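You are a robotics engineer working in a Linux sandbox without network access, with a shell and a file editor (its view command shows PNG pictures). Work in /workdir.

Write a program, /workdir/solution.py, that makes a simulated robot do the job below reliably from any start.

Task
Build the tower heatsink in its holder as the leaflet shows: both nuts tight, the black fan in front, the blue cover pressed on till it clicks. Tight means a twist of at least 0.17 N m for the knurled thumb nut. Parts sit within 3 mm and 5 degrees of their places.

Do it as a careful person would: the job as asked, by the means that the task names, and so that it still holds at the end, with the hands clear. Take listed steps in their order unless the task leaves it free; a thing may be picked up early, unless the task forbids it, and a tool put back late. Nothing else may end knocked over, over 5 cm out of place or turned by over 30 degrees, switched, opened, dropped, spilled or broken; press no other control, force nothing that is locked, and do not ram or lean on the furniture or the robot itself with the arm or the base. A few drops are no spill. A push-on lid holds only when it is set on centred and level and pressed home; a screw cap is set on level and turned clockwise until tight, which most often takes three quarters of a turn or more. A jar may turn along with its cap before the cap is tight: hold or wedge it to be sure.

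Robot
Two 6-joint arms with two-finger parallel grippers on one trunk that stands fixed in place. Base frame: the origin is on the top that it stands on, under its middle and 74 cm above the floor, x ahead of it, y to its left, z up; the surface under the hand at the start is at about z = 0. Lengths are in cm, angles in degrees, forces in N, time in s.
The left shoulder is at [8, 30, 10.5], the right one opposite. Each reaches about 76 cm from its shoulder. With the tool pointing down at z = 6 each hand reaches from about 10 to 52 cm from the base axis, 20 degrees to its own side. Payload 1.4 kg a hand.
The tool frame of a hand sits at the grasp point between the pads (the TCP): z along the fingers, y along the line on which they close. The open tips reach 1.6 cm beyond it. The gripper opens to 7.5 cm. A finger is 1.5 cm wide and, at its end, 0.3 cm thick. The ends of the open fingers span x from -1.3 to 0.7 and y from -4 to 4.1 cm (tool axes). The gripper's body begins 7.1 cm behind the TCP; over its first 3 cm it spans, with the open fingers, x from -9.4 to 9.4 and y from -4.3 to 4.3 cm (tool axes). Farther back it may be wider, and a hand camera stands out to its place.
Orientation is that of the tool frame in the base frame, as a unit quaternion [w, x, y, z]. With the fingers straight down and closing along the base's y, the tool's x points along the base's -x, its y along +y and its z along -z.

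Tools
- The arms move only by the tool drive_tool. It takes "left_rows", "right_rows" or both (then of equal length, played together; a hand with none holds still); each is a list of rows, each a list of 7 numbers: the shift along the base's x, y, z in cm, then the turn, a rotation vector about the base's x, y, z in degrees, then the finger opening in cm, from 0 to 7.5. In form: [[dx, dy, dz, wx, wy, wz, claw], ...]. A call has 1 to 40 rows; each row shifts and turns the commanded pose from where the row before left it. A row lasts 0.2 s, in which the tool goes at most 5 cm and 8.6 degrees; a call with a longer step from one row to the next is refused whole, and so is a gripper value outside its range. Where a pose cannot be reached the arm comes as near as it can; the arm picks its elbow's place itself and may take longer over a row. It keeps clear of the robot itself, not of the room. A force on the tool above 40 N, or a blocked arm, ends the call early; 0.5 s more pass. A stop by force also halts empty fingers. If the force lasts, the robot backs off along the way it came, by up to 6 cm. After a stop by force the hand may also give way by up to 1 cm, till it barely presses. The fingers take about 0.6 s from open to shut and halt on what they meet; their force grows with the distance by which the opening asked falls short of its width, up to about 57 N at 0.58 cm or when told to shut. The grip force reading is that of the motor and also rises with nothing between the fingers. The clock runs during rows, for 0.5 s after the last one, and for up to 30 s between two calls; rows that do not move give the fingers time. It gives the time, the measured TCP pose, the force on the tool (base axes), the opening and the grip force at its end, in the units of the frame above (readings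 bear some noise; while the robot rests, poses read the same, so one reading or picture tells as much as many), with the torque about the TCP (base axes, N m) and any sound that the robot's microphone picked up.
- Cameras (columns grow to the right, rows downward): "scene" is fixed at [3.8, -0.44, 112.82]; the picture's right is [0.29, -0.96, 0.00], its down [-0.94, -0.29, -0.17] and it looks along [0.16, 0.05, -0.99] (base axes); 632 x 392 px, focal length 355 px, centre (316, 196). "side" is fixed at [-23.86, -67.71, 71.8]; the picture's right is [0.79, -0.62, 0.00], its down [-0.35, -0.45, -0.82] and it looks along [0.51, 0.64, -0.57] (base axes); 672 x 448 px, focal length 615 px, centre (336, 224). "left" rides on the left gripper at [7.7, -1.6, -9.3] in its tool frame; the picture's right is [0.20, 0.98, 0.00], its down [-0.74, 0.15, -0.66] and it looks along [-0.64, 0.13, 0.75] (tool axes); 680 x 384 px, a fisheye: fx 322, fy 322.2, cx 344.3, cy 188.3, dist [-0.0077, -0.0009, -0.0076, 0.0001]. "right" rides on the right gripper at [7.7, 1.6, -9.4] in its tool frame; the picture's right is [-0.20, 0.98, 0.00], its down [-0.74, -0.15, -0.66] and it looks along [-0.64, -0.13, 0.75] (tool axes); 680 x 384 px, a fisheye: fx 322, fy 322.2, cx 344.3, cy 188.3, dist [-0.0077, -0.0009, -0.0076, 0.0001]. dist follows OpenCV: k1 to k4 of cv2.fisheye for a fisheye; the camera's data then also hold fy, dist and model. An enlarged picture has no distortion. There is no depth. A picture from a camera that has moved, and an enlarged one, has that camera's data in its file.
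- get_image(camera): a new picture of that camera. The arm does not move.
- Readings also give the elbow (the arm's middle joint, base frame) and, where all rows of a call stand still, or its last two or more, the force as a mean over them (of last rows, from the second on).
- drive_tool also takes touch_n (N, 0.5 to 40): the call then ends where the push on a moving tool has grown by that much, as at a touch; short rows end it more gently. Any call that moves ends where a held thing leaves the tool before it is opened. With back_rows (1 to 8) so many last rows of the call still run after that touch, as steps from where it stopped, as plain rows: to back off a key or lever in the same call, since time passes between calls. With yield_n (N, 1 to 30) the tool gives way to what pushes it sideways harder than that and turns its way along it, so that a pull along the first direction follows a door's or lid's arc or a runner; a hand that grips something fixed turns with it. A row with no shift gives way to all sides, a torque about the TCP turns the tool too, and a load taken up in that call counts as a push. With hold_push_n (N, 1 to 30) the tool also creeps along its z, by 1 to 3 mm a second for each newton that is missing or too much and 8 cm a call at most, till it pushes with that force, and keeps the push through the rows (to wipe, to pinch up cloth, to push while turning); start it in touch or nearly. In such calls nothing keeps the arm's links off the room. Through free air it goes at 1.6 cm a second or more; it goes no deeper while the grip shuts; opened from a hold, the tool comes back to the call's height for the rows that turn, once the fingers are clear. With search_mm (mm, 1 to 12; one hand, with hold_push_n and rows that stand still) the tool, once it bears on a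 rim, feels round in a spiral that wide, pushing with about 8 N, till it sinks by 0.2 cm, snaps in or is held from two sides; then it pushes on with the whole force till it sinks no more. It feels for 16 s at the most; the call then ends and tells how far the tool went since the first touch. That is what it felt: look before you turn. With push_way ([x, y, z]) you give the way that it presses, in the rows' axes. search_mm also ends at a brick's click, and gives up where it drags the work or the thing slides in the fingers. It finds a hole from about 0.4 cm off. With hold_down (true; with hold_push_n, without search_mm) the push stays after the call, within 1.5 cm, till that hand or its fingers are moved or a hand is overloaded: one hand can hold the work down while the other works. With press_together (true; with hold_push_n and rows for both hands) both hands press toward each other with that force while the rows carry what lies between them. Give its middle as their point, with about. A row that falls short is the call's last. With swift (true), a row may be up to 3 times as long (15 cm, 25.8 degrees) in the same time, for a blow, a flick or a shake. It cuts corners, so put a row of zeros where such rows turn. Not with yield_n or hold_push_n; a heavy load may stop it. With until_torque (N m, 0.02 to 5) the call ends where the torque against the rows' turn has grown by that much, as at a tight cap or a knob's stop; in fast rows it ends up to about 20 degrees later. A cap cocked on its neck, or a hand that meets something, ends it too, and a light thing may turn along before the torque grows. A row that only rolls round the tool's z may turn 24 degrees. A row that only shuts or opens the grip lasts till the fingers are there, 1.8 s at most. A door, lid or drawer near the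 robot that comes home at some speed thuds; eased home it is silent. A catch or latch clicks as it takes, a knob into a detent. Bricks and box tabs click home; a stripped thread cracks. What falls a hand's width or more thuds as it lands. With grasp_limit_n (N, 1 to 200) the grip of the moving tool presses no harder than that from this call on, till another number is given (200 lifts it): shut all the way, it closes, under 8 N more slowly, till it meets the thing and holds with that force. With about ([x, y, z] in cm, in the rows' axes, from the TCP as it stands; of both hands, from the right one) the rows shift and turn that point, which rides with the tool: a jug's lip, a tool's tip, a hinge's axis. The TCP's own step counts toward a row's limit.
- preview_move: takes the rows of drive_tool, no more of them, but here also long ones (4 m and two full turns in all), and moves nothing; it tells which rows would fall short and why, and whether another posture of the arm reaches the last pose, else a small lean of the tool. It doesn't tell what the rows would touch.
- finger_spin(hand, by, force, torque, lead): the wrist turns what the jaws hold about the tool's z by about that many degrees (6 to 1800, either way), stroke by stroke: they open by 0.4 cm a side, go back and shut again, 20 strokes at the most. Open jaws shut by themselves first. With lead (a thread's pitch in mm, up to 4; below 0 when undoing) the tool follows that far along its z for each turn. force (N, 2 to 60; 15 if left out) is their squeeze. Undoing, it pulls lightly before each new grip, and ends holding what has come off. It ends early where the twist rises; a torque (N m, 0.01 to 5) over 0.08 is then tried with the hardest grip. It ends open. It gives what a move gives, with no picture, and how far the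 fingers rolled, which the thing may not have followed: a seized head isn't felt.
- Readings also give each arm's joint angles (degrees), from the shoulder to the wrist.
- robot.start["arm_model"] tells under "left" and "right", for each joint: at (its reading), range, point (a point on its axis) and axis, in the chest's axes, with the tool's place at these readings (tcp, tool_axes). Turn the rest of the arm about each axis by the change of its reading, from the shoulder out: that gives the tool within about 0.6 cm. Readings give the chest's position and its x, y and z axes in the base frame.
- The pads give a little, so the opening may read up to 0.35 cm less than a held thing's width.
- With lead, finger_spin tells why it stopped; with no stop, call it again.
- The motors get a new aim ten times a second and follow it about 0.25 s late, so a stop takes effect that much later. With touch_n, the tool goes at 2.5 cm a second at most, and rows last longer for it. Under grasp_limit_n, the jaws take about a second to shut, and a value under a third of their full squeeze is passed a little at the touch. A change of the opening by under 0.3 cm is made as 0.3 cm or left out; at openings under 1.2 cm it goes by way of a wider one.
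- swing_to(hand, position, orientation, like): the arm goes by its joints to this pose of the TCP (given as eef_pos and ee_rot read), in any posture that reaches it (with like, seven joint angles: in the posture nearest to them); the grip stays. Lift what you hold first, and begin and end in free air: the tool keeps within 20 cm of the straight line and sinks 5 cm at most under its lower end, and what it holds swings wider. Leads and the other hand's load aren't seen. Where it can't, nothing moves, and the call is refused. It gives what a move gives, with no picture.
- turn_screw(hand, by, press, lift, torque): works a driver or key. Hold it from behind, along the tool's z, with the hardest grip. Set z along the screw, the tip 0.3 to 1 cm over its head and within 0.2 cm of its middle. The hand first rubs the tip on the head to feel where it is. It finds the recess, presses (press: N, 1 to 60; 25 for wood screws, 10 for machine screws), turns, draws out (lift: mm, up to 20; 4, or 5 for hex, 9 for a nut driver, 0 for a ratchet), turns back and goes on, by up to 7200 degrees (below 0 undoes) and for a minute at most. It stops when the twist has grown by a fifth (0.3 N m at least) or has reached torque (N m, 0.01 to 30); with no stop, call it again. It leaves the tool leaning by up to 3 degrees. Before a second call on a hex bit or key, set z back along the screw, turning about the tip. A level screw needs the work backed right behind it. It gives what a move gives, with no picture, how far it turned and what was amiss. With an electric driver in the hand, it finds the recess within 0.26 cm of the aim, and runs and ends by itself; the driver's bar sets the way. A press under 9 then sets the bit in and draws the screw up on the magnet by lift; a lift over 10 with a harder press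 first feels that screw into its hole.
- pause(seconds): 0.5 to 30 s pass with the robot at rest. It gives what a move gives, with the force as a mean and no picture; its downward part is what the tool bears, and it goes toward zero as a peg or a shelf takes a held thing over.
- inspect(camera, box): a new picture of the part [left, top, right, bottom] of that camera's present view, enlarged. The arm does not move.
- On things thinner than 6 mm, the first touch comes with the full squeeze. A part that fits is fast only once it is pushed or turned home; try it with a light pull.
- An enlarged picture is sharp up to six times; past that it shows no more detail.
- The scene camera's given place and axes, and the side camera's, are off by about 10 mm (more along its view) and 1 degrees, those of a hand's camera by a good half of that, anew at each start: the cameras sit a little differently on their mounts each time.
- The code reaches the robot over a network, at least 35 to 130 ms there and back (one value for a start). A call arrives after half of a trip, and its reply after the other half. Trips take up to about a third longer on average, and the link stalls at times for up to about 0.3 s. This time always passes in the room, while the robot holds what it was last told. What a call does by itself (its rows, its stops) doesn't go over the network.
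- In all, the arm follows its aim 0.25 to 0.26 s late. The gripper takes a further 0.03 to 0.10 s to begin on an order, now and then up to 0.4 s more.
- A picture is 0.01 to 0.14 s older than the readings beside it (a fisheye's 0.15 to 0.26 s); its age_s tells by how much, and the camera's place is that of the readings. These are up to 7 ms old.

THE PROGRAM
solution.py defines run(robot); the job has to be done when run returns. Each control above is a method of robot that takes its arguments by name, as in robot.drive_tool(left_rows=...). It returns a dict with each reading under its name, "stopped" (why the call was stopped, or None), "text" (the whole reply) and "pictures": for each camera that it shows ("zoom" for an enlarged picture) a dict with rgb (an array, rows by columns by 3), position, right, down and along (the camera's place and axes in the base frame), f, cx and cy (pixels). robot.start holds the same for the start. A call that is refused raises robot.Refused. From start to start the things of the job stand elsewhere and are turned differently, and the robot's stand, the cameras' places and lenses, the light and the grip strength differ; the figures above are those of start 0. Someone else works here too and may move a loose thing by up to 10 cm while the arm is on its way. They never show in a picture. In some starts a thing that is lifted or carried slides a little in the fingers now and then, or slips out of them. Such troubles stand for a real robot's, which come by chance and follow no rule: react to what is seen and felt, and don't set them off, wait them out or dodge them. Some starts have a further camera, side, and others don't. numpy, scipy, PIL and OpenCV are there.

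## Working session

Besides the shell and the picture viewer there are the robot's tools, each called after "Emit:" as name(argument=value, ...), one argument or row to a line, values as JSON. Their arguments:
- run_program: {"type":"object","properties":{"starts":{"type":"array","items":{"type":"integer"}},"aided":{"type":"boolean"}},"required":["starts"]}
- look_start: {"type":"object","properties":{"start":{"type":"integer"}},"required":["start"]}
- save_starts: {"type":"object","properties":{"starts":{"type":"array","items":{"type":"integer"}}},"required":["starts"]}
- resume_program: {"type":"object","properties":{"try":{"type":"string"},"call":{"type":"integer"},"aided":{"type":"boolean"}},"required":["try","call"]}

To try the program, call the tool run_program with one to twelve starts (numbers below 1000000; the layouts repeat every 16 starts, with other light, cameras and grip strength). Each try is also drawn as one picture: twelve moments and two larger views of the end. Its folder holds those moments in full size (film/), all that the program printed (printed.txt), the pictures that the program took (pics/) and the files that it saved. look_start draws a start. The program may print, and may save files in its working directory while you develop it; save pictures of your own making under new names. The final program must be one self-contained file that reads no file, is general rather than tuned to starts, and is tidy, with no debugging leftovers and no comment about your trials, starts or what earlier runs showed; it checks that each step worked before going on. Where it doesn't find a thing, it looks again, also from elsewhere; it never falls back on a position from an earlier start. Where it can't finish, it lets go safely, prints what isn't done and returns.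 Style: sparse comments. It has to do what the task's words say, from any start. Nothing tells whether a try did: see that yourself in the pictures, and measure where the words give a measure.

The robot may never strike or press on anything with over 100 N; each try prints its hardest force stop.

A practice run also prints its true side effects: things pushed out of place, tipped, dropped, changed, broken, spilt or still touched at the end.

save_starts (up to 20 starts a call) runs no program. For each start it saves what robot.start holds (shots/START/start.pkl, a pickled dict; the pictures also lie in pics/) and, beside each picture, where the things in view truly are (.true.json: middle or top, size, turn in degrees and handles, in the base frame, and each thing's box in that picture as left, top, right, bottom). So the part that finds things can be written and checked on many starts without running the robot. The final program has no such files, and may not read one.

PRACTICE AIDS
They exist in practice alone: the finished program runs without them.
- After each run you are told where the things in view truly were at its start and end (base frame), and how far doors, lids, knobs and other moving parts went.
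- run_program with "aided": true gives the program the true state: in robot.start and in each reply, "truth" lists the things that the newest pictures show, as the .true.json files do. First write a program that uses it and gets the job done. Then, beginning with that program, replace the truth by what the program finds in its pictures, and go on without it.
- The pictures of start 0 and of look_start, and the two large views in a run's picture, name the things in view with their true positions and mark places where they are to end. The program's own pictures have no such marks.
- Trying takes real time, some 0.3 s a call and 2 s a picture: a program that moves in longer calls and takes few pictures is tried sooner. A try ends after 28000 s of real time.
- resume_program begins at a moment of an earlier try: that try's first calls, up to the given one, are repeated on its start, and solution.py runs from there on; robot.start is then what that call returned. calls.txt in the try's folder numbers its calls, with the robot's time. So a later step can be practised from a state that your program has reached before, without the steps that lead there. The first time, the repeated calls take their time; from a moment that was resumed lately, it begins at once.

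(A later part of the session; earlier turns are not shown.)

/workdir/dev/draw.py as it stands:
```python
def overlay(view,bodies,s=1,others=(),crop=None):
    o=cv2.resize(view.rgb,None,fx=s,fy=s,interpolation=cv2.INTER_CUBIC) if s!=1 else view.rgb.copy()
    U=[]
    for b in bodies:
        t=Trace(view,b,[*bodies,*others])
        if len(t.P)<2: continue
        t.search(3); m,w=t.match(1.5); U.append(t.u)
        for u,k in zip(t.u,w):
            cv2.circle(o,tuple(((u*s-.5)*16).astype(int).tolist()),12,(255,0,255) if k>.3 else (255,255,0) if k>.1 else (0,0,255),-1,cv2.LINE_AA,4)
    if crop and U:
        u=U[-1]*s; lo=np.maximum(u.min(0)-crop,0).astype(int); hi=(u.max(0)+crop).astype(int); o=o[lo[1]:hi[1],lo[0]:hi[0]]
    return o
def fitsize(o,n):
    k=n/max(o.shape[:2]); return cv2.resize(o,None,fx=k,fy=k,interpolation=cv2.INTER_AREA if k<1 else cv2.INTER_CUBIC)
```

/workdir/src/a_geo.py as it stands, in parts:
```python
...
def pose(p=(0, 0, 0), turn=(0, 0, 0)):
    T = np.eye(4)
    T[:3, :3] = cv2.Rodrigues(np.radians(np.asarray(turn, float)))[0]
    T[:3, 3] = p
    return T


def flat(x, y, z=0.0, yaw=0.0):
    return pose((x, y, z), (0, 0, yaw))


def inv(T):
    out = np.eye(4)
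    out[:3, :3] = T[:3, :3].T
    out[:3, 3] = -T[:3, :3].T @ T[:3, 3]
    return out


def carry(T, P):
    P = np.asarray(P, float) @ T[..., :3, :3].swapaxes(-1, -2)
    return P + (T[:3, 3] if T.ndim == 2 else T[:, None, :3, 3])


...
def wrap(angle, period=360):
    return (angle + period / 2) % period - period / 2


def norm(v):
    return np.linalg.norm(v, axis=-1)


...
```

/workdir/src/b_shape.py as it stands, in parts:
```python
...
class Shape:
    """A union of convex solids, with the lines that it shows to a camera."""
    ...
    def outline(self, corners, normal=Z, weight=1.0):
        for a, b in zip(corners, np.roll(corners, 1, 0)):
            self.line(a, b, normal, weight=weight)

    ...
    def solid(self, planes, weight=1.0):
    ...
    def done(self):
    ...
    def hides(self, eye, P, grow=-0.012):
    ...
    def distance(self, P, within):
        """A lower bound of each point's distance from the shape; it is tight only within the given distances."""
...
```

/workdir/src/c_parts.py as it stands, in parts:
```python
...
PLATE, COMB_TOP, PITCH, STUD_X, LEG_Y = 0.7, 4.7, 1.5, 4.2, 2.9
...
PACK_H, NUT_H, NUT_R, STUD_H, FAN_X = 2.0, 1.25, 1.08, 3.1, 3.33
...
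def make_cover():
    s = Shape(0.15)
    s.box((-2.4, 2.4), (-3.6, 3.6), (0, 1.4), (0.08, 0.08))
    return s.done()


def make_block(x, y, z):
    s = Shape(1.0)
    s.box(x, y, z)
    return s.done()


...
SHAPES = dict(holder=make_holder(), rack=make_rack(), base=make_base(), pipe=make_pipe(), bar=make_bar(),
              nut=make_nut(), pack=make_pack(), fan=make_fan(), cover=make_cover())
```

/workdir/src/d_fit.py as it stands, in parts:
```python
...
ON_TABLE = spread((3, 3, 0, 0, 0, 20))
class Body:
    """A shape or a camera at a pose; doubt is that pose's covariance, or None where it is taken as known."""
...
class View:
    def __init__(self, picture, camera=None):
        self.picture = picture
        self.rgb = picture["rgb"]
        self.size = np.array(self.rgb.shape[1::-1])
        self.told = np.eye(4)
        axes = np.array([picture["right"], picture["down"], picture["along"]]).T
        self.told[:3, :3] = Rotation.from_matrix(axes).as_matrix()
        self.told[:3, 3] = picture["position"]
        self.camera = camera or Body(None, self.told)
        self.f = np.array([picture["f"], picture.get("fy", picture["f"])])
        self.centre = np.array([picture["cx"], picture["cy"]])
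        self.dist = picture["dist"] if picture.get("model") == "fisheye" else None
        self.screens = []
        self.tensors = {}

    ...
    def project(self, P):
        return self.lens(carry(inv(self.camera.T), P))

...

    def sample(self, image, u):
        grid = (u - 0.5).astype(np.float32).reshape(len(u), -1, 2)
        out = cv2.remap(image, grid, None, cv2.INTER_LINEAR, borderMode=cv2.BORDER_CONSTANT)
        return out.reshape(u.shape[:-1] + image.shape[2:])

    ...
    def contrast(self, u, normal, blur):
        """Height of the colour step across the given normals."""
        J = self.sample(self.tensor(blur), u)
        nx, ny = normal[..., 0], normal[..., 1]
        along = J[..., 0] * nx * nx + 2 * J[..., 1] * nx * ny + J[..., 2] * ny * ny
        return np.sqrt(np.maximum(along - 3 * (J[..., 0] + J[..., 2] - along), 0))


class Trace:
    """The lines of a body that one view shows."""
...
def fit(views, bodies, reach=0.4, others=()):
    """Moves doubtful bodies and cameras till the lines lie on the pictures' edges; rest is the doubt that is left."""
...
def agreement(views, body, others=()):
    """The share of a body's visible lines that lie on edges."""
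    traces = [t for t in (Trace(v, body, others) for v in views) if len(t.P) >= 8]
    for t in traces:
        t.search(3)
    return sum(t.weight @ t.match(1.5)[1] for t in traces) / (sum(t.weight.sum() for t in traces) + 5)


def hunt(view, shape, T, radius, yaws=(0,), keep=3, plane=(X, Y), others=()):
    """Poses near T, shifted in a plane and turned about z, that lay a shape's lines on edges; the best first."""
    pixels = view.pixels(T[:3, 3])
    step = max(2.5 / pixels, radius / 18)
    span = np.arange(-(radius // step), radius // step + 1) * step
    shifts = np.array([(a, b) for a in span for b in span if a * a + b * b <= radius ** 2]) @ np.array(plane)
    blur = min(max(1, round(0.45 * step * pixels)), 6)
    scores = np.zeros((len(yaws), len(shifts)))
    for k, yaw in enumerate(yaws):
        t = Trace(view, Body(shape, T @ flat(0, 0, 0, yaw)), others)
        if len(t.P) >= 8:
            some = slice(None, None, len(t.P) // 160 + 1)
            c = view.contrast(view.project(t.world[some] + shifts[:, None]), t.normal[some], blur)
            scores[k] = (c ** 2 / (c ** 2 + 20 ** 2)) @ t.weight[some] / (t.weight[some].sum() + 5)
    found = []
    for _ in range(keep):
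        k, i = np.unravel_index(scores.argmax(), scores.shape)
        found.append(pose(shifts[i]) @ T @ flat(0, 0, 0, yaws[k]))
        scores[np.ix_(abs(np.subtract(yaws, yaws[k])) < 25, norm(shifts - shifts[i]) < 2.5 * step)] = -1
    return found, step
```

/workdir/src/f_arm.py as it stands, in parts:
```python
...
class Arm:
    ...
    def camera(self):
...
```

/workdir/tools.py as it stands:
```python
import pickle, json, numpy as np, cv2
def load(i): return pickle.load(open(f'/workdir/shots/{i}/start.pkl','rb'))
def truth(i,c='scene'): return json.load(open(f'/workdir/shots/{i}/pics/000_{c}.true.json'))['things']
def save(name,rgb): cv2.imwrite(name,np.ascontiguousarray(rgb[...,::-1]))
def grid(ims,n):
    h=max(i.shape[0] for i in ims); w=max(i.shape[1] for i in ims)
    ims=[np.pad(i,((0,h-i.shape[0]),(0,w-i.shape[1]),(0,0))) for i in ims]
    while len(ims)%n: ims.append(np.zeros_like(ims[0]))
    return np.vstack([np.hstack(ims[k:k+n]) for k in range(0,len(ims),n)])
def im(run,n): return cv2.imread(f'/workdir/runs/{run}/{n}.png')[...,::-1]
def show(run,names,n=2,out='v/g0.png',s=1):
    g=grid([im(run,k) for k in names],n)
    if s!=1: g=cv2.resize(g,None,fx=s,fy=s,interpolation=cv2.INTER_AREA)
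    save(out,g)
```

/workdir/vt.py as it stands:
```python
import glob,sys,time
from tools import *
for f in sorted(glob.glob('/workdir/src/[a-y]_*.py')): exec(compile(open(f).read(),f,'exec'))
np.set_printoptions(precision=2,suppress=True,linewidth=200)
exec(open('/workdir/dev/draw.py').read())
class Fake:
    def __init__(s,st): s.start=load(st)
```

Emit:
run_program(
  starts=[0,1,2,3,4,5,6,7],
  aided=true,
)

```text
start 0: the program ran to its end; ended at 12 s after 17 calls; force stops 0; side effects: none; picture: runs/008_start0/film.png
truly, at the start (base frame, cm): copper base block middle [20.2, 19.7, 1.6], turned 83.0 degrees; looped heat pipe middle [35.6, 23.5, 7.0], turned -90.0 degrees; looped heat pipe middle [39.4, 23.5, 7.0], turned -90.0 degrees; looped heat pipe middle [43.4, 23.5, 7.0], turned -90.0 degrees; clamp bar middle [57.2, 28.4, 0.9], turned -167.0 degrees; fin pack middle [25.2, -30.9, 1.0], turned 106.0 degrees; fin pack middle [8.5, -11.4, 1.0], turned 6.0 degrees; fin pack middle [53.1, -31.6, 1.0], turned -105.0 degrees; fin pack middle [21.5, -17.6, 1.0], turned -111.0 degrees; slide-on fan middle [37.9, -19.7, 4.2], turned 29.0 degrees; slide-on fan middle [38.3, -33.8, 4.2], turned -71.0 degrees; knurled thumb nut middle [14.6, 1.5, 0.7], turned 15.0 degrees; knurled thumb nut middle [24.0, 6.4, 0.7], turned -154.0 degrees; top cover middle [38.4, 11.3, 0.7], turned -107.0 degrees; carton middle [43.0, 48.5, 4.5], turned 0.0 degrees; carton middle [43.0, -54.5, 4.5], turned 0.0 degrees
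truly, at the end (base frame, cm): copper base block middle [20.2, 19.7, 1.6], turned 83.0 degrees; looped heat pipe middle [35.6, 23.5, 7.0], turned -90.0 degrees; looped heat pipe middle [39.4, 23.5, 7.0], turned -90.0 degrees; looped heat pipe middle [43.4, 23.5, 7.0], turned -90.0 degrees; clamp bar middle [57.2, 28.4, 0.9], turned -167.0 degrees; fin pack middle [25.2, -30.9, 1.0], turned 106.0 degrees; fin pack middle [8.5, -11.4, 1.0], turned 6.0 degrees; fin pack middle [53.1, -31.6, 1.0], turned -105.0 degrees; fin pack middle [21.5, -17.6, 1.0], turned -111.0 degrees; slide-on fan middle [37.9, -19.7, 4.2], turned 29.0 degrees; slide-on fan middle [38.3, -33.8, 4.2], turned -71.0 degrees; knurled thumb nut middle [14.6, 1.5, 0.7], turned 15.0 degrees; knurled thumb nut middle [24.0, 6.4, 0.7], turned -154.0 degrees; top cover middle [38.4, 11.3, 0.7], turned -107.0 degrees; carton middle [43.0, -54.5, 4.5], turned 0.0 degrees; carton middle [43.0, 48.5, 4.5], turned 0.0 degrees
None
[-89.48020215 -10.15164881  99.98913158  76.11459396  90.55368887
   0.69286973] [ 6.08999997 53.37999996 18.17999995] None
None
[-89.64799141 -10.4922143  100.25667773  76.18382321  90.02934495
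   0.51407184] [  6.17000007 -53.24000001  18.18      ] None
['stopped', 'text', 'taken', 'truth', 'pictures']

start 1: the program ran to its end; ended at 12 s after 17 calls; force stops 0; side effects: none; picture: runs/008_start1/film.png
truly, at the start (base frame, cm): copper base block middle [63.6, 23.6, 1.6], turned 107.0 degrees; looped heat pipe middle [40.6, 18.5, 7.0], turned -90.0 degrees; looped heat pipe middle [44.4, 18.5, 7.0], turned -90.0 degrees; looped heat pipe middle [48.4, 18.5, 7.0], turned -90.0 degrees; clamp bar middle [18.1, 24.9, 0.9], turned -64.0 degrees; fin pack middle [21.7, -39.8, 1.0], turned 157.0 degrees; fin pack middle [18.3, -12.4, 1.0], turned -103.0 degrees; fin pack middle [36.0, -27.8, 1.0], turned 15.0 degrees; fin pack middle [35.6, -38.9, 1.0], turned -93.0 degrees; slide-on fan middle [46.7, -20.6, 4.2], turned 85.0 degrees; slide-on fan middle [52.4, -40.2, 4.2], turned 27.0 degrees; knurled thumb nut middle [24.2, 5.3, 0.7], turned -26.0 degrees; knurled thumb nut middle [22.8, -1.6, 0.7], turned -96.0 degrees; top cover middle [45.5, 6.0, 0.7], turned -72.0 degrees; carton middle [48.0, 43.5, 4.5], turned 0.0 degrees; tower heatsink leaflet middle [60.6, -9.4, 13.3], turned -91.0 degrees
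truly, at the end (base frame, cm): copper base block middle [63.6, 23.6, 1.6], turned 107.0 degrees; looped heat pipe middle [40.6, 18.5, 7.0], turned -90.0 degrees; looped heat pipe middle [44.4, 18.5, 7.0], turned -90.0 degrees; looped heat pipe middle [48.4, 18.5, 7.0], turned -90.0 degrees; clamp bar middle [18.1, 24.9, 0.9], turned -64.0 degrees; fin pack middle [21.7, -39.8, 1.0], turned 157.0 degrees; fin pack middle [18.3, -12.4, 1.0], turned -103.0 degrees; fin pack middle [36.0, -27.8, 1.0], turned 15.0 degrees; fin pack middle [35.6, -38.9, 1.0], turned -93.0 degrees; slide-on fan middle [46.7, -20.6, 4.2], turned 85.0 degrees; slide-on fan middle [52.4, -40.2, 4.2], turned 27.0 degrees; knurled thumb nut middle [24.2, 5.3, 0.7], turned -26.0 degrees; knurled thumb nut middle [22.8, -1.6, 0.7], turned -96.0 degrees; top cover middle [45.5, 6.0, 0.7], turned -72.0 degrees; carton middle [48.0, -59.5, 4.5], turned 0.0 degrees
None
[-9.01228930e+01 -1.01621148e+01  9.98104676e+01  7.58101407e+01
  9.00557555e+01 -4.96223437e-02] [ 5.93000002 53.56999996 18.26999994] None
None
[-89.57273514 -10.47241168 100.30458603  75.71229527  90.41432789
   0.29886284] [  6.07999998 -53.42999999  18.16999999] None
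['stopped', 'text', 'taken', 'truth', 'pictures']

start 2: the program ran to its end; ended at 12 s after 17 calls; force stops 0; side effects: none; picture: runs/008_start2/film.png
truly, at the start (base frame, cm): copper base block middle [25.8, 27.1, 1.6], turned 16.0 degrees; looped heat pipe middle [35.6, 23.5, 7.0], turned -90.0 degrees; looped heat pipe middle [39.4, 23.5, 7.0], turned -90.0 degrees; looped heat pipe middle [43.4, 23.5, 7.0], turned -90.0 degrees; clamp bar middle [49.4, 33.8, 0.9], turned 85.0 degrees; fin pack middle [17.7, -40.2, 1.0], turned -158.0 degrees; fin pack middle [9.2, 0.9, 1.0], turned 80.0 degrees; fin pack middle [41.0, -26.6, 1.0], turned 94.0 degrees; fin pack middle [9.8, -15.2, 1.0], turned 89.0 degrees; slide-on fan middle [30.0, -25.1, 4.2], turned 26.0 degrees; slide-on fan middle [33.2, -35.7, 4.2], turned -74.0 degrees; knurled thumb nut middle [15.4, 9.2, 0.7], turned -71.0 degrees; knurled thumb nut middle [19.0, -0.8, 0.7], turned -61.0 degrees; top cover middle [38.4, 8.2, 0.7], turned -92.0 degrees; carton middle [43.0, 48.5, 4.5], turned 0.0 degrees; carton middle [43.0, -54.5, 4.5], turned 0.0 degrees
truly, at the end (base frame, cm): copper base block middle [25.8, 27.1, 1.6], turned 16.0 degrees; looped heat pipe middle [35.6, 23.5, 7.0], turned -90.0 degrees; looped heat pipe middle [39.4, 23.5, 7.0], turned -90.0 degrees; looped heat pipe middle [43.4, 23.5, 7.0], turned -90.0 degrees; clamp bar middle [49.4, 33.8, 0.9], turned 85.0 degrees; fin pack middle [17.7, -40.2, 1.0], turned -158.0 degrees; fin pack middle [9.2, 0.9, 1.0], turned 80.0 degrees; fin pack middle [41.0, -26.6, 1.0], turned 94.0 degrees; fin pack middle [9.8, -15.2, 1.0], turned 89.0 degrees; slide-on fan middle [30.0, -25.1, 4.2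], turned 26.0 degrees; slide-on fan middle [33.2, -35.7, 4.2], turned -74.0 degrees; knurled thumb nut middle [15.4, 9.2, 0.7], turned -71.0 degrees; knurled thumb nut middle [19.0, -0.8, 0.7], turned -61.0 degrees; top cover middle [38.4, 8.2, 0.7], turned -92.0 degrees; carton middle [43.0, -54.5, 4.5], turned 0.0 degrees; carton middle [43.0, 48.5, 4.5], turned 0.0 degrees
None
[-89.93448756 -10.52927476  99.7668793   76.63019657  90.04562163
   0.29621424] [ 6.03000002 53.20999999 18.39999998] None
None
[-90.00011787 -11.09078787 100.49798144  75.63989076  90.14027216
  -0.17911404] [  5.94000005 -53.29000001  18.30000005] None
['stopped', 'text', 'taken', 'truth', 'pictures']

start 3: the program ran to its end; ended at 12 s after 17 calls; force stops 0; side effects: none; picture: runs/008_start3/film.png
truly, at the start (base frame, cm): copper base block middle [28.2, 19.4, 1.6], turned 58.0 degrees; looped heat pipe middle [40.6, 18.5, 7.0], turned -90.0 degrees; looped heat pipe middle [44.4, 18.5, 7.0], turned -90.0 degrees; looped heat pipe middle [48.4, 18.5, 7.0], turned -90.0 degrees; clamp bar middle [60.1, 26.3, 0.9], turned -110.0 degrees; fin pack middle [18.6, -14.3, 1.0], turned 95.0 degrees; fin pack middle [23.1, -40.1, 1.0], turned -98.0 degrees; fin pack middle [16.2, -1.3, 1.0], turned -49.0 degrees; fin pack middle [36.5, -43.7, 1.0], turned -40.0 degrees; slide-on fan middle [35.1, -26.2, 4.2], turned -116.0 degrees; slide-on fan middle [44.8, -31.8, 4.2], turned -128.0 degrees; knurled thumb nut middle [25.6, -1.1, 0.7], turned -63.0 degrees; knurled thumb nut middle [33.5, 6.2, 0.7], turned -114.0 degrees; top cover middle [45.5, 1.7, 0.7], turned -105.0 degrees; carton middle [48.0, 43.5, 4.5], turned 0.0 degrees; tower heatsink leaflet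 middle [62.2, -10.5, 13.3], turned -91.0 degrees
truly, at the end (base frame, cm): copper base block middle [28.2, 19.4, 1.6], turned 58.0 degrees; looped heat pipe middle [40.6, 18.5, 7.0], turned -90.0 degrees; looped heat pipe middle [44.4, 18.5, 7.0], turned -90.0 degrees; looped heat pipe middle [48.4, 18.5, 7.0], turned -90.0 degrees; clamp bar middle [60.1, 26.3, 0.9], turned -110.0 degrees; fin pack middle [18.6, -14.3, 1.0], turned 95.0 degrees; fin pack middle [23.1, -40.1, 1.0], turned -98.0 degrees; fin pack middle [16.2, -1.3, 1.0], turned -49.0 degrees; fin pack middle [36.5, -43.7, 1.0], turned -40.0 degrees; slide-on fan middle [35.1, -26.2, 4.2], turned -116.0 degrees; slide-on fan middle [44.8, -31.8, 4.2], turned -128.0 degrees; knurled thumb nut middle [25.6, -1.1, 0.7], turned -63.0 degrees; knurled thumb nut middle [33.5, 6.2, 0.7], turned -114.0 degrees; top cover middle [45.5, 1.7, 0.7], turned -105.0 degrees; carton middle [48.0, -59.5, 4.5], turned 0.0 degrees
None
[-89.16784611 -10.04521873  99.61299617  76.07217743  90.80117844
   0.96911487] [ 6.18999998 53.56999998 18.30999997] None
None
[-89.98486962 -10.39159857 100.61721871  75.3155074   90.03193764
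   0.2520391 ] [  6.01999996 -53.47999994  17.99999991] None
['stopped', 'text', 'taken', 'truth', 'pictures']

start 4: the program ran to its end; ended at 11 s after 17 calls; force stops 0; side effects: none; picture: runs/008_start4/film.png
truly, at the start (base frame, cm): copper base block middle [10.8, -5.9, 1.6], turned 22.0 degrees; looped heat pipe middle [40.6, 18.5, 7.0], turned -90.0 degrees; looped heat pipe middle [44.4, 18.5, 7.0], turned -90.0 degrees; looped heat pipe middle [48.4, 18.5, 7.0], turned -90.0 degrees; clamp bar middle [30.4, 15.5, 0.9], turned 66.0 degrees; fin pack middle [21.8, -10.2, 1.0], turned 40.0 degrees; fin pack middle [25.6, -24.5, 1.0], turned -152.0 degrees; fin pack middle [41.7, -44.2, 1.0], turned 30.0 degrees; fin pack middle [60.5, -41.9, 1.0], turned 159.0 degrees; slide-on fan middle [44.2, -26.0, 4.2], turned -62.0 degrees; slide-on fan middle [35.3, -26.9, 4.2], turned -95.0 degrees; knurled thumb nut middle [30.8, 1.3, 0.7], turned -63.0 degrees; knurled thumb nut middle [25.0, 3.2, 0.7], turned 169.0 degrees; top cover middle [43.5, 6.6, 0.7], turned -63.0 degrees; carton middle [48.0, 43.5, 4.5], turned 0.0 degrees; carton middle [48.0, -59.5, 4.5], turned 0.0 degrees
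truly, at the end (base frame, cm): copper base block middle [10.8, -5.9, 1.6], turned 22.0 degrees; looped heat pipe middle [40.6, 18.5, 7.0], turned -90.0 degrees; looped heat pipe middle [44.4, 18.5, 7.0], turned -90.0 degrees; looped heat pipe middle [48.4, 18.5, 7.0], turned -90.0 degrees; clamp bar middle [30.4, 15.5, 0.9], turned 66.0 degrees; fin pack middle [21.8, -10.2, 1.0], turned 40.0 degrees; fin pack middle [25.6, -24.5, 1.0], turned -152.0 degrees; fin pack middle [41.7, -44.2, 1.0], turned 30.0 degrees; fin pack middle [60.5, -41.9, 1.0], turned 159.0 degrees; slide-on fan middle [44.2, -26.0, 4.2], turned -62.0 degrees; slide-on fan middle [35.3, -26.9, 4.2], turned -95.0 degrees; knurled thumb nut middle [30.8, 1.3, 0.7], turned -63.0 degrees; knurled thumb nut middle [25.0, 3.2, 0.7], turned 169.0 degrees; top cover middle [43.5, 6.6, 0.7], turned -63.0 degrees; carton middle [48.0, 43.5, 4.5], turned 0.0 degrees
None
[-8.99277624e+01 -9.65036778e+00  9.94953487e+01  7.59248870e+01
  8.99236241e+01  1.00944308e-03] [ 6.05       53.69999999 18.22999999] None
None
[-89.48317004  -9.45959863  98.60960368  76.47391591  90.4063777
   0.7121152 ] [  6.14999999 -53.75999996  18.53999994] None
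['stopped', 'text', 'taken', 'truth', 'pictures']

start 5: the program ran to its end; ended at 11 s after 17 calls; force stops 0; side effects: none; picture: runs/008_start5/film.png
truly, at the start (base frame, cm): copper base block middle [28.4, 21.2, 1.6], turned 15.0 degrees; looped heat pipe middle [40.6, 18.5, 7.0], turned -90.0 degrees; looped heat pipe middle [44.4, 18.5, 7.0], turned -90.0 degrees; looped heat pipe middle [48.4, 18.5, 7.0], turned -90.0 degrees; clamp bar middle [16.1, 10.1, 0.9], turned 136.0 degrees; fin pack middle [33.0, -32.5, 1.0], turned 0.0 degrees; fin pack middle [20.6, -37.5, 1.0], turned 14.0 degrees; fin pack middle [62.2, -35.4, 1.0], turned -54.0 degrees; fin pack middle [35.9, -42.5, 1.0], turned 137.0 degrees; slide-on fan middle [46.7, -15.3, 4.2], turned 67.0 degrees; slide-on fan middle [47.1, -36.1, 4.2], turned -93.0 degrees; knurled thumb nut middle [24.4, 3.7, 0.7], turned -83.0 degrees; knurled thumb nut middle [29.3, 5.9, 0.7], turned -110.0 degrees; top cover middle [40.1, 5.9, 0.7], turned 33.0 degrees; carton middle [48.0, 43.5, 4.5], turned 0.0 degrees; carton middle [48.0, -59.5, 4.5], turned 0.0 degrees
truly, at the end (base frame, cm): copper base block middle [28.4, 21.2, 1.6], turned 15.0 degrees; looped heat pipe middle [40.6, 18.5, 7.0], turned -90.0 degrees; looped heat pipe middle [44.4, 18.5, 7.0], turned -90.0 degrees; looped heat pipe middle [48.4, 18.5, 7.0], turned -90.0 degrees; clamp bar middle [16.1, 10.1, 0.9], turned 136.0 degrees; fin pack middle [33.0, -32.5, 1.0], turned 0.0 degrees; fin pack middle [20.6, -37.5, 1.0], turned 14.0 degrees; fin pack middle [62.2, -35.4, 1.0], turned -54.0 degrees; fin pack middle [35.9, -42.5, 1.0], turned 137.0 degrees; slide-on fan middle [46.7, -15.3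, 4.2], turned 67.0 degrees; slide-on fan middle [47.1, -36.1, 4.2], turned -93.0 degrees; knurled thumb nut middle [24.4, 3.7, 0.7], turned -83.0 degrees; knurled thumb nut middle [29.3, 5.9, 0.7], turned -110.0 degrees; top cover middle [40.1, 5.9, 0.7], turned 33.0 degrees
None
[-89.75410808 -10.54249758 100.26203481  75.74126164  90.33327931
   0.44159395] [ 6.02999999 53.41000003 18.21000003] None
None
[-89.55657148 -10.48732386 100.27360649  75.91125388  90.28551635
   0.49180327] [  6.13000002 -53.34        18.18000002] None
['stopped', 'text', 'taken', 'truth', 'pictures']

start 6: the program ran to its end; ended at 11 s after 17 calls; force stops 0; side effects: none; picture: runs/008_start6/film.png
truly, at the start (base frame, cm): copper base block middle [24.9, -4.5, 1.6], turned -156.0 degrees; looped heat pipe middle [40.6, 18.5, 7.0], turned -90.0 degrees; looped heat pipe middle [44.4, 18.5, 7.0], turned -90.0 degrees; looped heat pipe middle [48.4, 18.5, 7.0], turned -90.0 degrees; clamp bar middle [26.7, 15.5, 0.9], turned -97.0 degrees; fin pack middle [20.5, -32.8, 1.0], turned -55.0 degrees; fin pack middle [23.7, -46.7, 1.0], turned -26.0 degrees; fin pack middle [18.7, -16.4, 1.0], turned -144.0 degrees; fin pack middle [39.2, -41.4, 1.0], turned 161.0 degrees; slide-on fan middle [45.5, -24.5, 4.2], turned -117.0 degrees; slide-on fan middle [53.4, -37.2, 4.2], turned 88.0 degrees; knurled thumb nut middle [23.9, 4.3, 0.7], turned -84.0 degrees; knurled thumb nut middle [36.3, 7.2, 0.7], turned -71.0 degrees; top cover middle [47.9, -1.2, 0.7], turned -81.0 degrees; carton middle [48.0, 43.5, 4.5], turned 0.0 degrees; tower heatsink leaflet middle [63.0, -8.1, 13.3], turned -90.0 degrees
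truly, at the end (base frame, cm): copper base block middle [24.9, -4.5, 1.6], turned -156.0 degrees; looped heat pipe middle [40.6, 18.5, 7.0], turned -90.0 degrees; looped heat pipe middle [44.4, 18.5, 7.0], turned -90.0 degrees; looped heat pipe middle [48.4, 18.5, 7.0], turned -90.0 degrees; clamp bar middle [26.7, 15.5, 0.9], turned -97.0 degrees; fin pack middle [20.5, -32.8, 1.0], turned -55.0 degrees; fin pack middle [23.7, -46.7, 1.0], turned -26.0 degrees; fin pack middle [18.7, -16.4, 1.0], turned -144.0 degrees; fin pack middle [39.2, -41.4, 1.0], turned 161.0 degrees; slide-on fan middle [45.5, -24.5, 4.2], turned -117.0 degrees; slide-on fan middle [53.4, -37.2, 4.2], turned 88.0 degrees; knurled thumb nut middle [23.9, 4.3, 0.7], turned -84.0 degrees; knurled thumb nut middle [36.3, 7.2, 0.7], turned -71.0 degrees; top cover middle [47.9, -1.2, 0.7], turned -81.0 degrees; carton middle [48.0, -59.5, 4.5], turned 0.0 degrees
None
[-89.6803447  -10.64896213 100.31376811  75.86422957  90.07598433
   0.31283686] [ 6.13       53.31999999 18.23999999] None
None
[-8.96691099e+01 -1.09335037e+01  1.00937408e+02  7.56072699e+01
  9.01335575e+01  6.96061415e-02] [  6.09999997 -53.21000001  18.06000001] None
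['stopped', 'text', 'taken', 'truth', 'pictures']

start 7: the program ran to its end; ended at 13 s after 17 calls; force stops 0; side effects: none; picture: runs/008_start7/film.png
truly, at the start (base frame, cm): copper base block middle [15.3, -6.5, 1.6], turned 46.0 degrees; looped heat pipe middle [40.6, 18.5, 7.0], turned -90.0 degrees; looped heat pipe middle [44.4, 18.5, 7.0], turned -90.0 degrees; looped heat pipe middle [48.4, 18.5, 7.0], turned -90.0 degrees; clamp bar middle [31.9, 27.8, 0.9], turned 112.0 degrees; fin pack middle [58.9, -37.7, 1.0], turned 169.0 degrees; fin pack middle [32.6, -41.4, 1.0], turned -38.0 degrees; fin pack middle [22.1, -23.6, 1.0], turned 21.0 degrees; fin pack middle [17.2, -35.1, 1.0], turned 82.0 degrees; slide-on fan middle [43.8, -24.1, 4.2], turned -97.0 degrees; slide-on fan middle [43.1, -40.8, 4.2], turned -111.0 degrees; knurled thumb nut middle [25.9, -0.1, 0.7], turned -176.0 degrees; knurled thumb nut middle [34.1, 7.7, 0.7], turned 137.0 degrees; top cover middle [46.0, 6.2, 0.7], turned -80.0 degrees; carton middle [48.0, 43.5, 4.5], turned 0.0 degrees; carton middle [48.0, -59.5, 4.5], turned 0.0 degrees
truly, at the end (base frame, cm): copper base block middle [15.3, -6.5, 1.6], turned 46.0 degrees; looped heat pipe middle [40.6, 18.5, 7.0], turned -90.0 degrees; looped heat pipe middle [44.4, 18.5, 7.0], turned -90.0 degrees; looped heat pipe middle [48.4, 18.5, 7.0], turned -90.0 degrees; clamp bar middle [31.9, 27.8, 0.9], turned 112.0 degrees; fin pack middle [58.9, -37.7, 1.0], turned 169.0 degrees; fin pack middle [32.6, -41.4, 1.0], turned -38.0 degrees; fin pack middle [22.1, -23.6, 1.0], turned 21.0 degrees; fin pack middle [17.2, -35.1, 1.0], turned 82.0 degrees; slide-on fan middle [43.8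, -24.1, 4.2], turned -97.0 degrees; slide-on fan middle [43.1, -40.8, 4.2], turned -111.0 degrees; knurled thumb nut middle [25.9, -0.1, 0.7], turned -176.0 degrees; knurled thumb nut middle [34.1, 7.7, 0.7], turned 137.0 degrees; top cover middle [46.0, 6.2, 0.7], turned -80.0 degrees; carton middle [48.0, 43.5, 4.5], turned 0.0 degrees; carton middle [48.0, -59.5, 4.5], turned 0.0 degrees
None
[-89.80079018 -10.35584205 100.2005835   75.52606935  90.382245
   0.23459166] [ 5.97999999 53.55000003 18.18000005] None
None
[-8.99177959e+01 -1.01813091e+01  9.99684407e+01  7.55712673e+01
  9.01805118e+01  5.64080555e-02] [  5.96999997 -53.62000003  18.22000008] None
['stopped', 'text', 'taken', 'truth', 'pictures']
```

```bash
cd /workdir && cat > d1.py <<'EOF'
from vt import *
def L(st): return pickle.load(open(f'runs/008_start{st}/log.pkl','rb'))
def ortho(views,z,res=0.1,x=(0,72),y=(-56,42)):
    gx,gy=np.meshgrid(np.arange(x[1],x[0],-res),np.arange(y[1],y[0],-res),indexing='ij'); P=np.dstack([gx,gy,np.full_like(gx,z)])
    out=np.zeros(P.shape,np.uint8); best=np.zeros(gx.shape)
    for v in views:
        u=v.project(P); w=np.minimum(u,v.size-u).min(-1)*v.f[0]; m=w>best; out[m]=v.sample(v.rgb,u)[m]; best[m]=w[m]
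    return out
if __name__=='__main__':
    ims=[]
    for st in map(int,sys.argv[1:]):
        l=L(st); ims.append(ortho([View(l['scene'])]+[View(p) for p in l['tiles']],1,.125))
    save('v/a.png',grid(ims,2))
EOF
python3 d1.py 1 2 4 6
```

```text
(no output)
```

View /workdir/v/a.png

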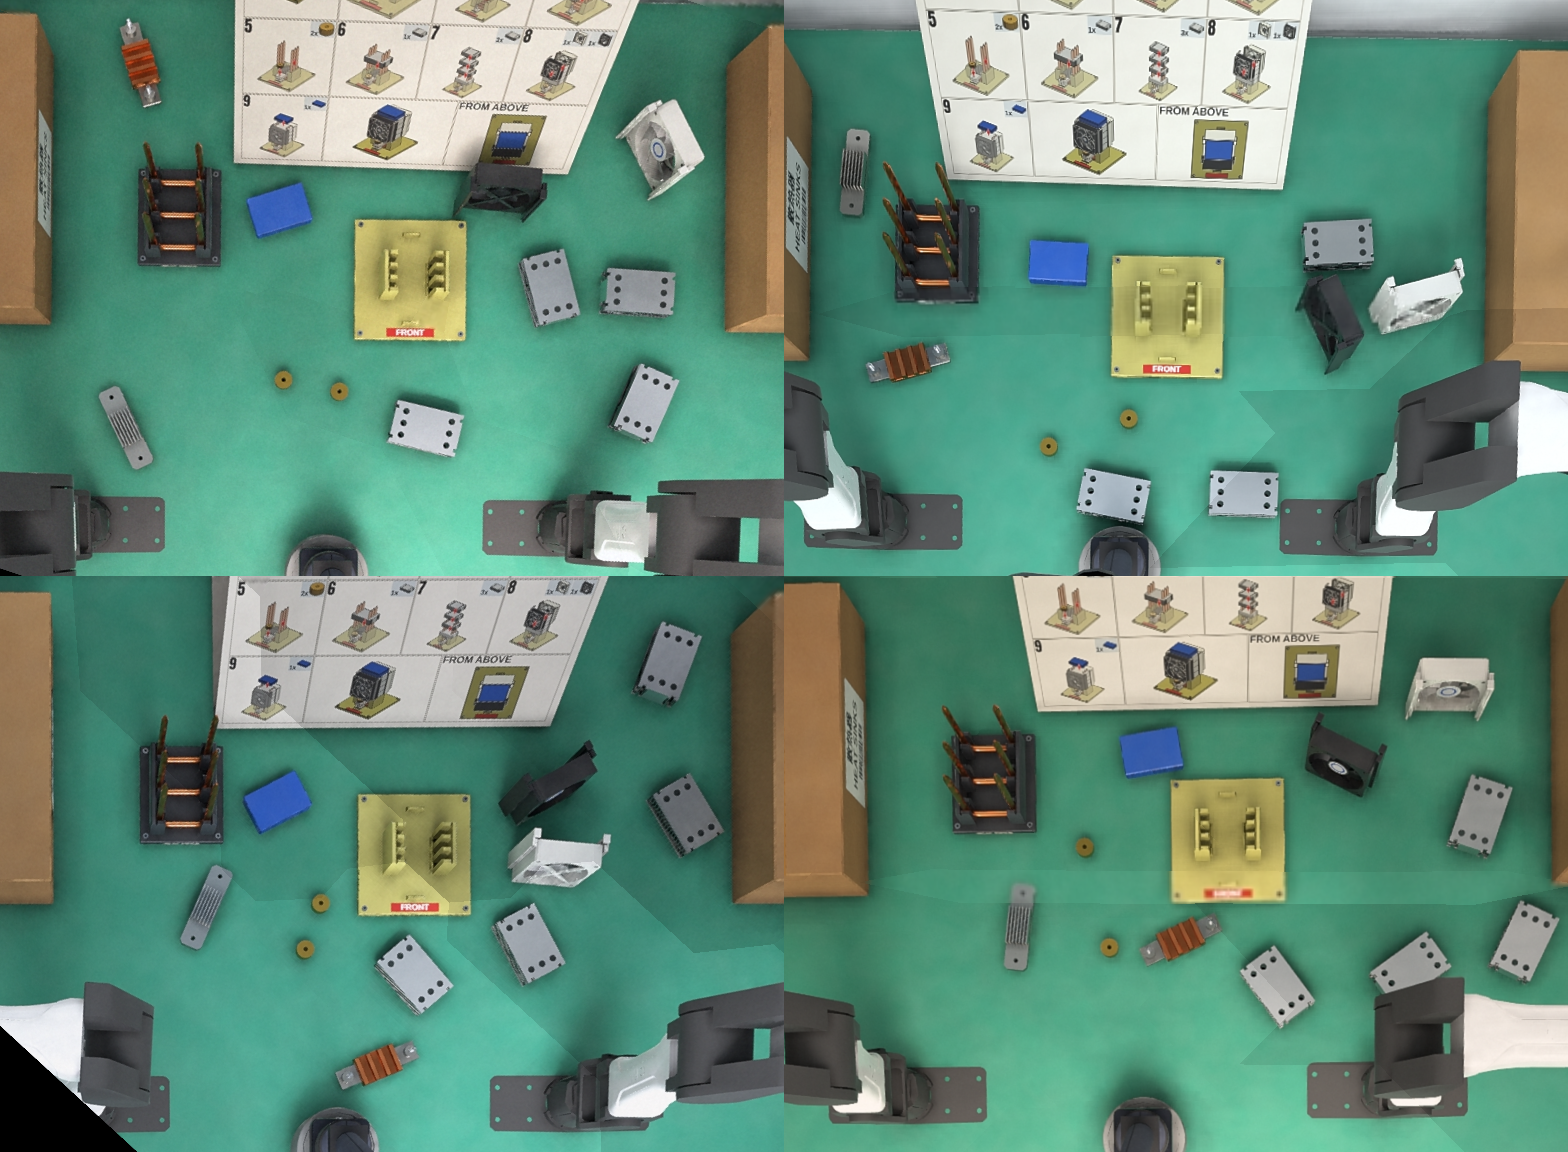

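```bash
cd /workdir && python3 - <<'EOF'
def sub(f,a,b):
    s=open(f).read(); assert a in s,(f,a); open(f,'w').write(s.replace(a,b,1))
f='src/d_fit.py'
s=open(f).read(); s=s[:s.index('def hunt(')].rstrip()+'\n'; open(f,'w').write(s)
sub(f,'''    def sample(self, image, u):
        grid = (u - 0.5).astype(np.float32).reshape(len(u), -1, 2)''','''    def sample(self, image, u):
        grid = np.clip(u - 0.5, -9, 9999).astype(np.float32).reshape(len(u), -1, 2)''')
sub(f,'''        self.tensors = {}''','''        self.tensors, self.paints = {}, {}''')
sub('src/c_parts.py','''def make_block(''','''def make_leaflet():
    s = Shape(0.6)
    up, out = np.array([0.447, 0, 0.894]), np.array([-0.894, 0, 0.447])
    s.solid([(*out, 0), (*-out, 0.3), (*up, 29.7), (*-up, 0), (*Y, 21), (*-Y, 21)], 0)
    s.outline([-21 * Y, 21 * Y, 21 * Y + 29.7 * up, -21 * Y + 29.7 * up], out)
    return s.done()


def make_block(''')
sub('src/c_parts.py','''cover=make_cover())''','''cover=make_cover(), leaflet=make_leaflet())''')
EOF
cat > src/g_find.py <<'EOF'

# ---------------------------------------------------------------- finding things

# Colours as (log red/green, log blue/green).
HUES = dict(grey=(0, 0), yellow=(0.1, -0.9), copper=(0.65, -0.6), blue=(-0.5, 0.75))


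def lattice(x, y, z, n=5):
    return np.array(list(itertools.product(*(np.linspace(*span, n) if np.ndim(span) else [span] for span in (x, y, z)))))


class Kind:
    """How a thing looks: its shape, its colour, points that show this colour, and the turn after which it repeats."""

    def __init__(self, shape, colour, patch, period, count=1):
        self.shape, self.colour, self.patch, self.period, self.count = SHAPES[shape], colour, patch, period, count
        self.yaws = np.arange(0, period, 8) if period > 0 else np.arange(period, 1 - period, 3)
        low, high = self.shape.low - [0.5, 0.5, 0], self.shape.high + [0.5, 0.5, 0]
        ring = lattice((low[0], high[0]), (low[1], high[1]), (0, patch[:, 2].max()), 7)
        ring = ring[((ring == low) | (ring == high))[:, :2].any(1)]
        self.ring = ring[self.shape.distance(ring, 9) < 1.5]


FAN_BODY = lattice((-1.5, 0.4), (-3.5, 3.5), (0.5, 7.5), 4)
KINDS = {
    "holder": Kind("holder", "yellow", lattice((-5.5, 7), (-6.5, 6.5), PLATE, 7), -12),
    "rack": Kind("rack", "black", lattice((-6.2, 6.2), (-4.8, 4.8), PLATE, 7), -12),
    "leaflet": Kind("leaflet", "white", lattice(0, (-20, 20), (1, 18), 8) @ [X, Y, (0.5, 0, 1)], -6),
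    "base": Kind("base", "copper", lattice((-2.3, 2.3), (-1.4, 1.4), 1.0), 180),
    "bar": Kind("bar", "grey", lattice((-4.8, 4.8), (-1, 1), 0.9, 6), 180),
    "nut": Kind("nut", "gold", lattice((-0.6, 0.6), (-0.6, 0.6), NUT_H, 4), 1, 2),
    "pack": Kind("pack", "grey", lattice((-2.2, 2.2), (-3.6, 3.6), PACK_H, 6), 180, 4),
    "black fan": Kind("fan", "black", FAN_BODY, 360),
    "white fan": Kind("fan", "white", FAN_BODY, 360),
    "cover": Kind("cover", "blue", lattice((-2, 2), (-3.2, 3.2), 1.4), 180),
}


def chroma(rgb):
    logs = np.log(cv2.GaussianBlur(rgb.astype(np.float32), (0, 0), 1) + 10)
    return logs[..., ::2] - logs[..., 1:2]


def table_hue(view):
    values = chroma(view.rgb)[::4, ::4].reshape(-1, 2)
    counts, a, b = np.histogram2d(*values.T, 30, [(-2, 1), (-2, 1)])
    i, j = np.unravel_index(counts.argmax(), counts.shape)
    return np.median(values[norm(values - (a[i], b[j])) < 0.25], 0)


def paint(view, colour, table):
    """For each pixel, whether it has the colour."""
    if not view.paints:
        nearest = norm(chroma(view.rgb)[:, :, None] - np.float32([table, *HUES.values()])).argmin(2)
        maps = {name: nearest == k for k, name in enumerate(("table", *HUES))}
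        green = view.rgb[..., 1]
        level = np.median(green[maps["table"]]) if maps["table"].mean() > 0.03 else 130
        maps["black"] = (maps["grey"] | (green < 0.22 * level)) & (green < 0.55 * level)
        maps["white"] = maps["grey"] & (green > 0.6 * level)
        maps["gold"] = maps["yellow"] | maps["copper"]
        view.paints = {name: (m & view.rgb.any(2)).astype(np.float32) for name, m in maps.items()}
    return view.paints[colour]


def from_above(views, low, high, grain=0.11):
    """Joins views from one camera into one that looks straight down on a part of the table."""
    eye = views[0].camera.T[:3, 3]
    x, y = np.meshgrid(*(np.arange(b - grain / 2, a, -grain) for a, b in zip(low, high)), indexing="ij")
    rgb, best = np.zeros(x.shape + (3,), np.float32), np.zeros(x.shape)
    for view in views:
        u = view.project(np.dstack([x, y, 0 * x]))
        inside, colours = view.inside(u, 1), view.sample(view.rgb, u).astype(np.float32)
        shared = inside & (best > 0)
        if shared.sum() > 500:
            colours *= np.median((rgb[shared] + 1) / (colours[shared] + 1), 0)
        merit = inside * (np.minimum(u, view.size - u).min(-1) + 1) * view.f[0] ** 4
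        rgb[merit > best] = colours[merit > best]
        best = np.maximum(best, merit)
    cy, cx = (np.array(high) - eye[:2]) / grain
    return View(dict(rgb=np.clip(rgb, 0, 255).astype(np.uint8), position=eye, right=-Y, down=-X, along=-Z,
                     f=eye[2] / grain, cx=cx, cy=cy))


def showing(view, P, others):
    """Which of these points the view shows."""
    eye, seen = view.camera.T[:3, 3], view.inside(view.project(P))
    for shape, T in [(b.shape, b.T) for b in others] + [(s, view.camera.T @ T) for s, T in view.screens]:
        seen &= ~shape.hides(carry(inv(T), eye), carry(inv(T), P))
    return seen


def likeness(view, kind, T, shifts, table, blur=1, others=()):
    """How well colour and edges match a thing at pose T, for each shift."""
    body, colours = Body(kind.shape, T), paint(view, kind.colour, table)
    trace = Trace(view, body, others)
    patch, ring = carry(T, kind.patch), carry(T, kind.ring)
    eye = carry(inv(T), view.camera.T[:3, 3])
    ring = ring[showing(view, ring, others) & ~kind.shape.hides(eye, eye + 1.5 * (kind.ring - eye), 0.15)]
    patch = patch[showing(view, patch, others)]
    if min(len(trace.P), len(patch), len(ring)) < 6:
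        return np.zeros(len(shifts)), np.zeros(len(shifts))
    inner, outer = (view.sample(colours, view.project(P + shifts[:, None])).mean(1) for P in (patch, ring))
    some = slice(None, None, len(trace.P) // 120 + 1)
    c = view.contrast(view.project(trace.world[some] + shifts[:, None]), trace.normal[some], blur)
    return inner - outer, (c ** 2 / (c ** 2 + 20 ** 2)) @ trace.weight[some] / trace.weight[some].sum()


def disc(radius, step):
    span = np.arange(-(radius // step), radius // step + 1) * step
    return np.array([(a, b, 0) for a in span for b in span if a * a + b * b <= radius ** 2])


def hunt(view, kind, T, radius, table, yaws=None, others=()):
    """Bodies that stand within radius of T and match the picture, with their scores; the best first."""
    pixels = view.pixels(T[:3, 3])
    step = max(2.5 / pixels, radius / 11)
    shifts, blur = disc(radius, step), int(np.clip(0.5 * step * pixels, 1, 6))
    yaws = kind.yaws if yaws is None else np.array(yaws)
    scores = np.array([sum(likeness(view, kind, T @ flat(0, 0, 0, yaw), shifts, table, blur, others)) for yaw in yaws])
    found, best = [], scores.max()
    while len(found) < 4 and scores.max() > max(0.5, best - 0.25):
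        k, i = np.unravel_index(scores.argmax(), scores.shape)
        scores[np.ix_(abs(wrap(yaws - yaws[k], max(kind.period, 180))) < 20, norm(shifts - shifts[i]) < 1 + step)] = 0
        found.append(Body(kind.shape, pose(shifts[i]) @ T @ flat(0, 0, 0, yaws[k]), ON_TABLE))
    doubt, view.camera.doubt = view.camera.doubt, None
    for body in found:
        fit([view], [body], 1.5 * step + 0.15, others)
        colour = likeness(view, kind, body.T, np.zeros((1, 3)), table, 1, others)[0][0]
        body.score = np.sqrt(max(colour, 0) * agreement([view], body, others))
    view.camera.doubt = doubt
    return sorted(found, key=lambda b: -b.score)


def search(view, kind, low, high, table, others=()):
    """Everything of a kind between two corners of the table."""
    middle, size = kind.patch.mean(0), np.ptp(kind.patch[:, :2], axis=0)
    x, y = np.meshgrid(*(np.arange(a, b, 0.25) for a, b in zip(low, high)), indexing="ij")
    colours = view.sample(paint(view, kind.colour, table), view.project(np.dstack([x, y, 0 * x + middle[2]])))
    core, rim = (cv2.GaussianBlur(colours, (0, 0), k * np.sqrt(size.prod())) for k in (1, 3))
    heat, found = core - rim, []
    for _ in range(2 * kind.count + 4):
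        at = np.unravel_index(heat.argmax(), heat.shape)
        if heat[at] < 0.12:
            break
        heat[np.hypot(x - x[at], y - y[at]) < 0.5 * size.max() + 1] = 0
        T = flat(x[at] - middle[0] * (kind.period < 0), y[at])
        found += hunt(view, kind, T, 0.25 * size.max() + 1.2, table, others=others)[:1]
    return sorted(found, key=lambda b: -b.score)
EOF
cat > d2.py <<'EOF'
from d1 import *
NAME={'copper base block':('base',90),'clamp bar':('bar',90),'fin pack':('pack',90),'top cover':('cover',90),'knurled thumb nut':('nut',0),'slide-on fan':('fan',90)}
ims=[]
for st in map(int,sys.argv[1:]):
    l=L(st); t0=time.time(); v=from_above([View(l['scene'])]+[View(p) for p in l['tiles']],(0,-58),(76,44)); tab=table_hue(v); B=[]; print(st,tab,end=' | ')
    for name,k in KINDS.items():
        f=search(v,k,(3,-52),(70,40),tab); B+=f[:k.count]; print(name,' '.join('%.2f'%b.score for b in f[:k.count]),'/',' '.join('%.2f'%b.score for b in f[k.count:k.count+1]),end=' | ')
    print('%.0fs'%(time.time()-t0)); ims.append(fitsize(overlay(v,B),700))
save('v/a.png',grid(ims,2))
EOF
python3 d2.py 1 2 4 6
```

```text
1 [-0.64 -0.17] | holder 0.76 / 0.32 | rack 0.59 / 0.43 | leaflet 0.77 / 0.29 | base 0.78 / 0.26 | bar 0.86 / 0.86 | nut 0.88 0.47 / 0.38 | pack 0.89 0.88 0.86 0.86 / 0.42 | black fan 0.49 / 0.49 | white fan 0.42 / 0.35 | cover 0.81 / 0.43 | 15s
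2 [-0.69 -0.16] | holder 0.74 / 0.30 | rack 0.56 / 0.40 | leaflet 0.81 / 0.81 | base 0.67 /  | bar 0.71 / 0.44 | nut 0.92 0.91 / 0.47 | pack 0.89 0.88 0.88 0.48 / 0.47 | black fan 0.58 / 0.43 | white fan 0.38 / 0.34 | cover 0.82 / 0.42 | 14s
4 [-0.69 -0.14] | holder 0.64 / 0.27 | rack 0.58 / 0.30 | leaflet 0.66 / 0.26 | base 0.75 /  | bar 0.84 / 0.84 | nut 0.89 0.89 / 0.33 | pack 0.87 0.87 0.84 0.83 / 0.38 | black fan 0.68 / 0.68 | white fan 0.49 / 0.46 | cover 0.80 / 0.38 | 14s
6 [-0.63 -0.22] | holder 0.71 / 0.30 | rack 0.57 / 0.38 | leaflet 0.50 / 0.40 | base 0.67 / 0.30 | bar 0.73 / 0.73 | nut 0.90 0.43 / 0.38 | pack 0.81 0.78 0.76 0.39 / 0.37 | black fan 0.68 / 0.68 | white fan 0.40 / 0.33 | cover 0.84 / 0.36 | 15s
```

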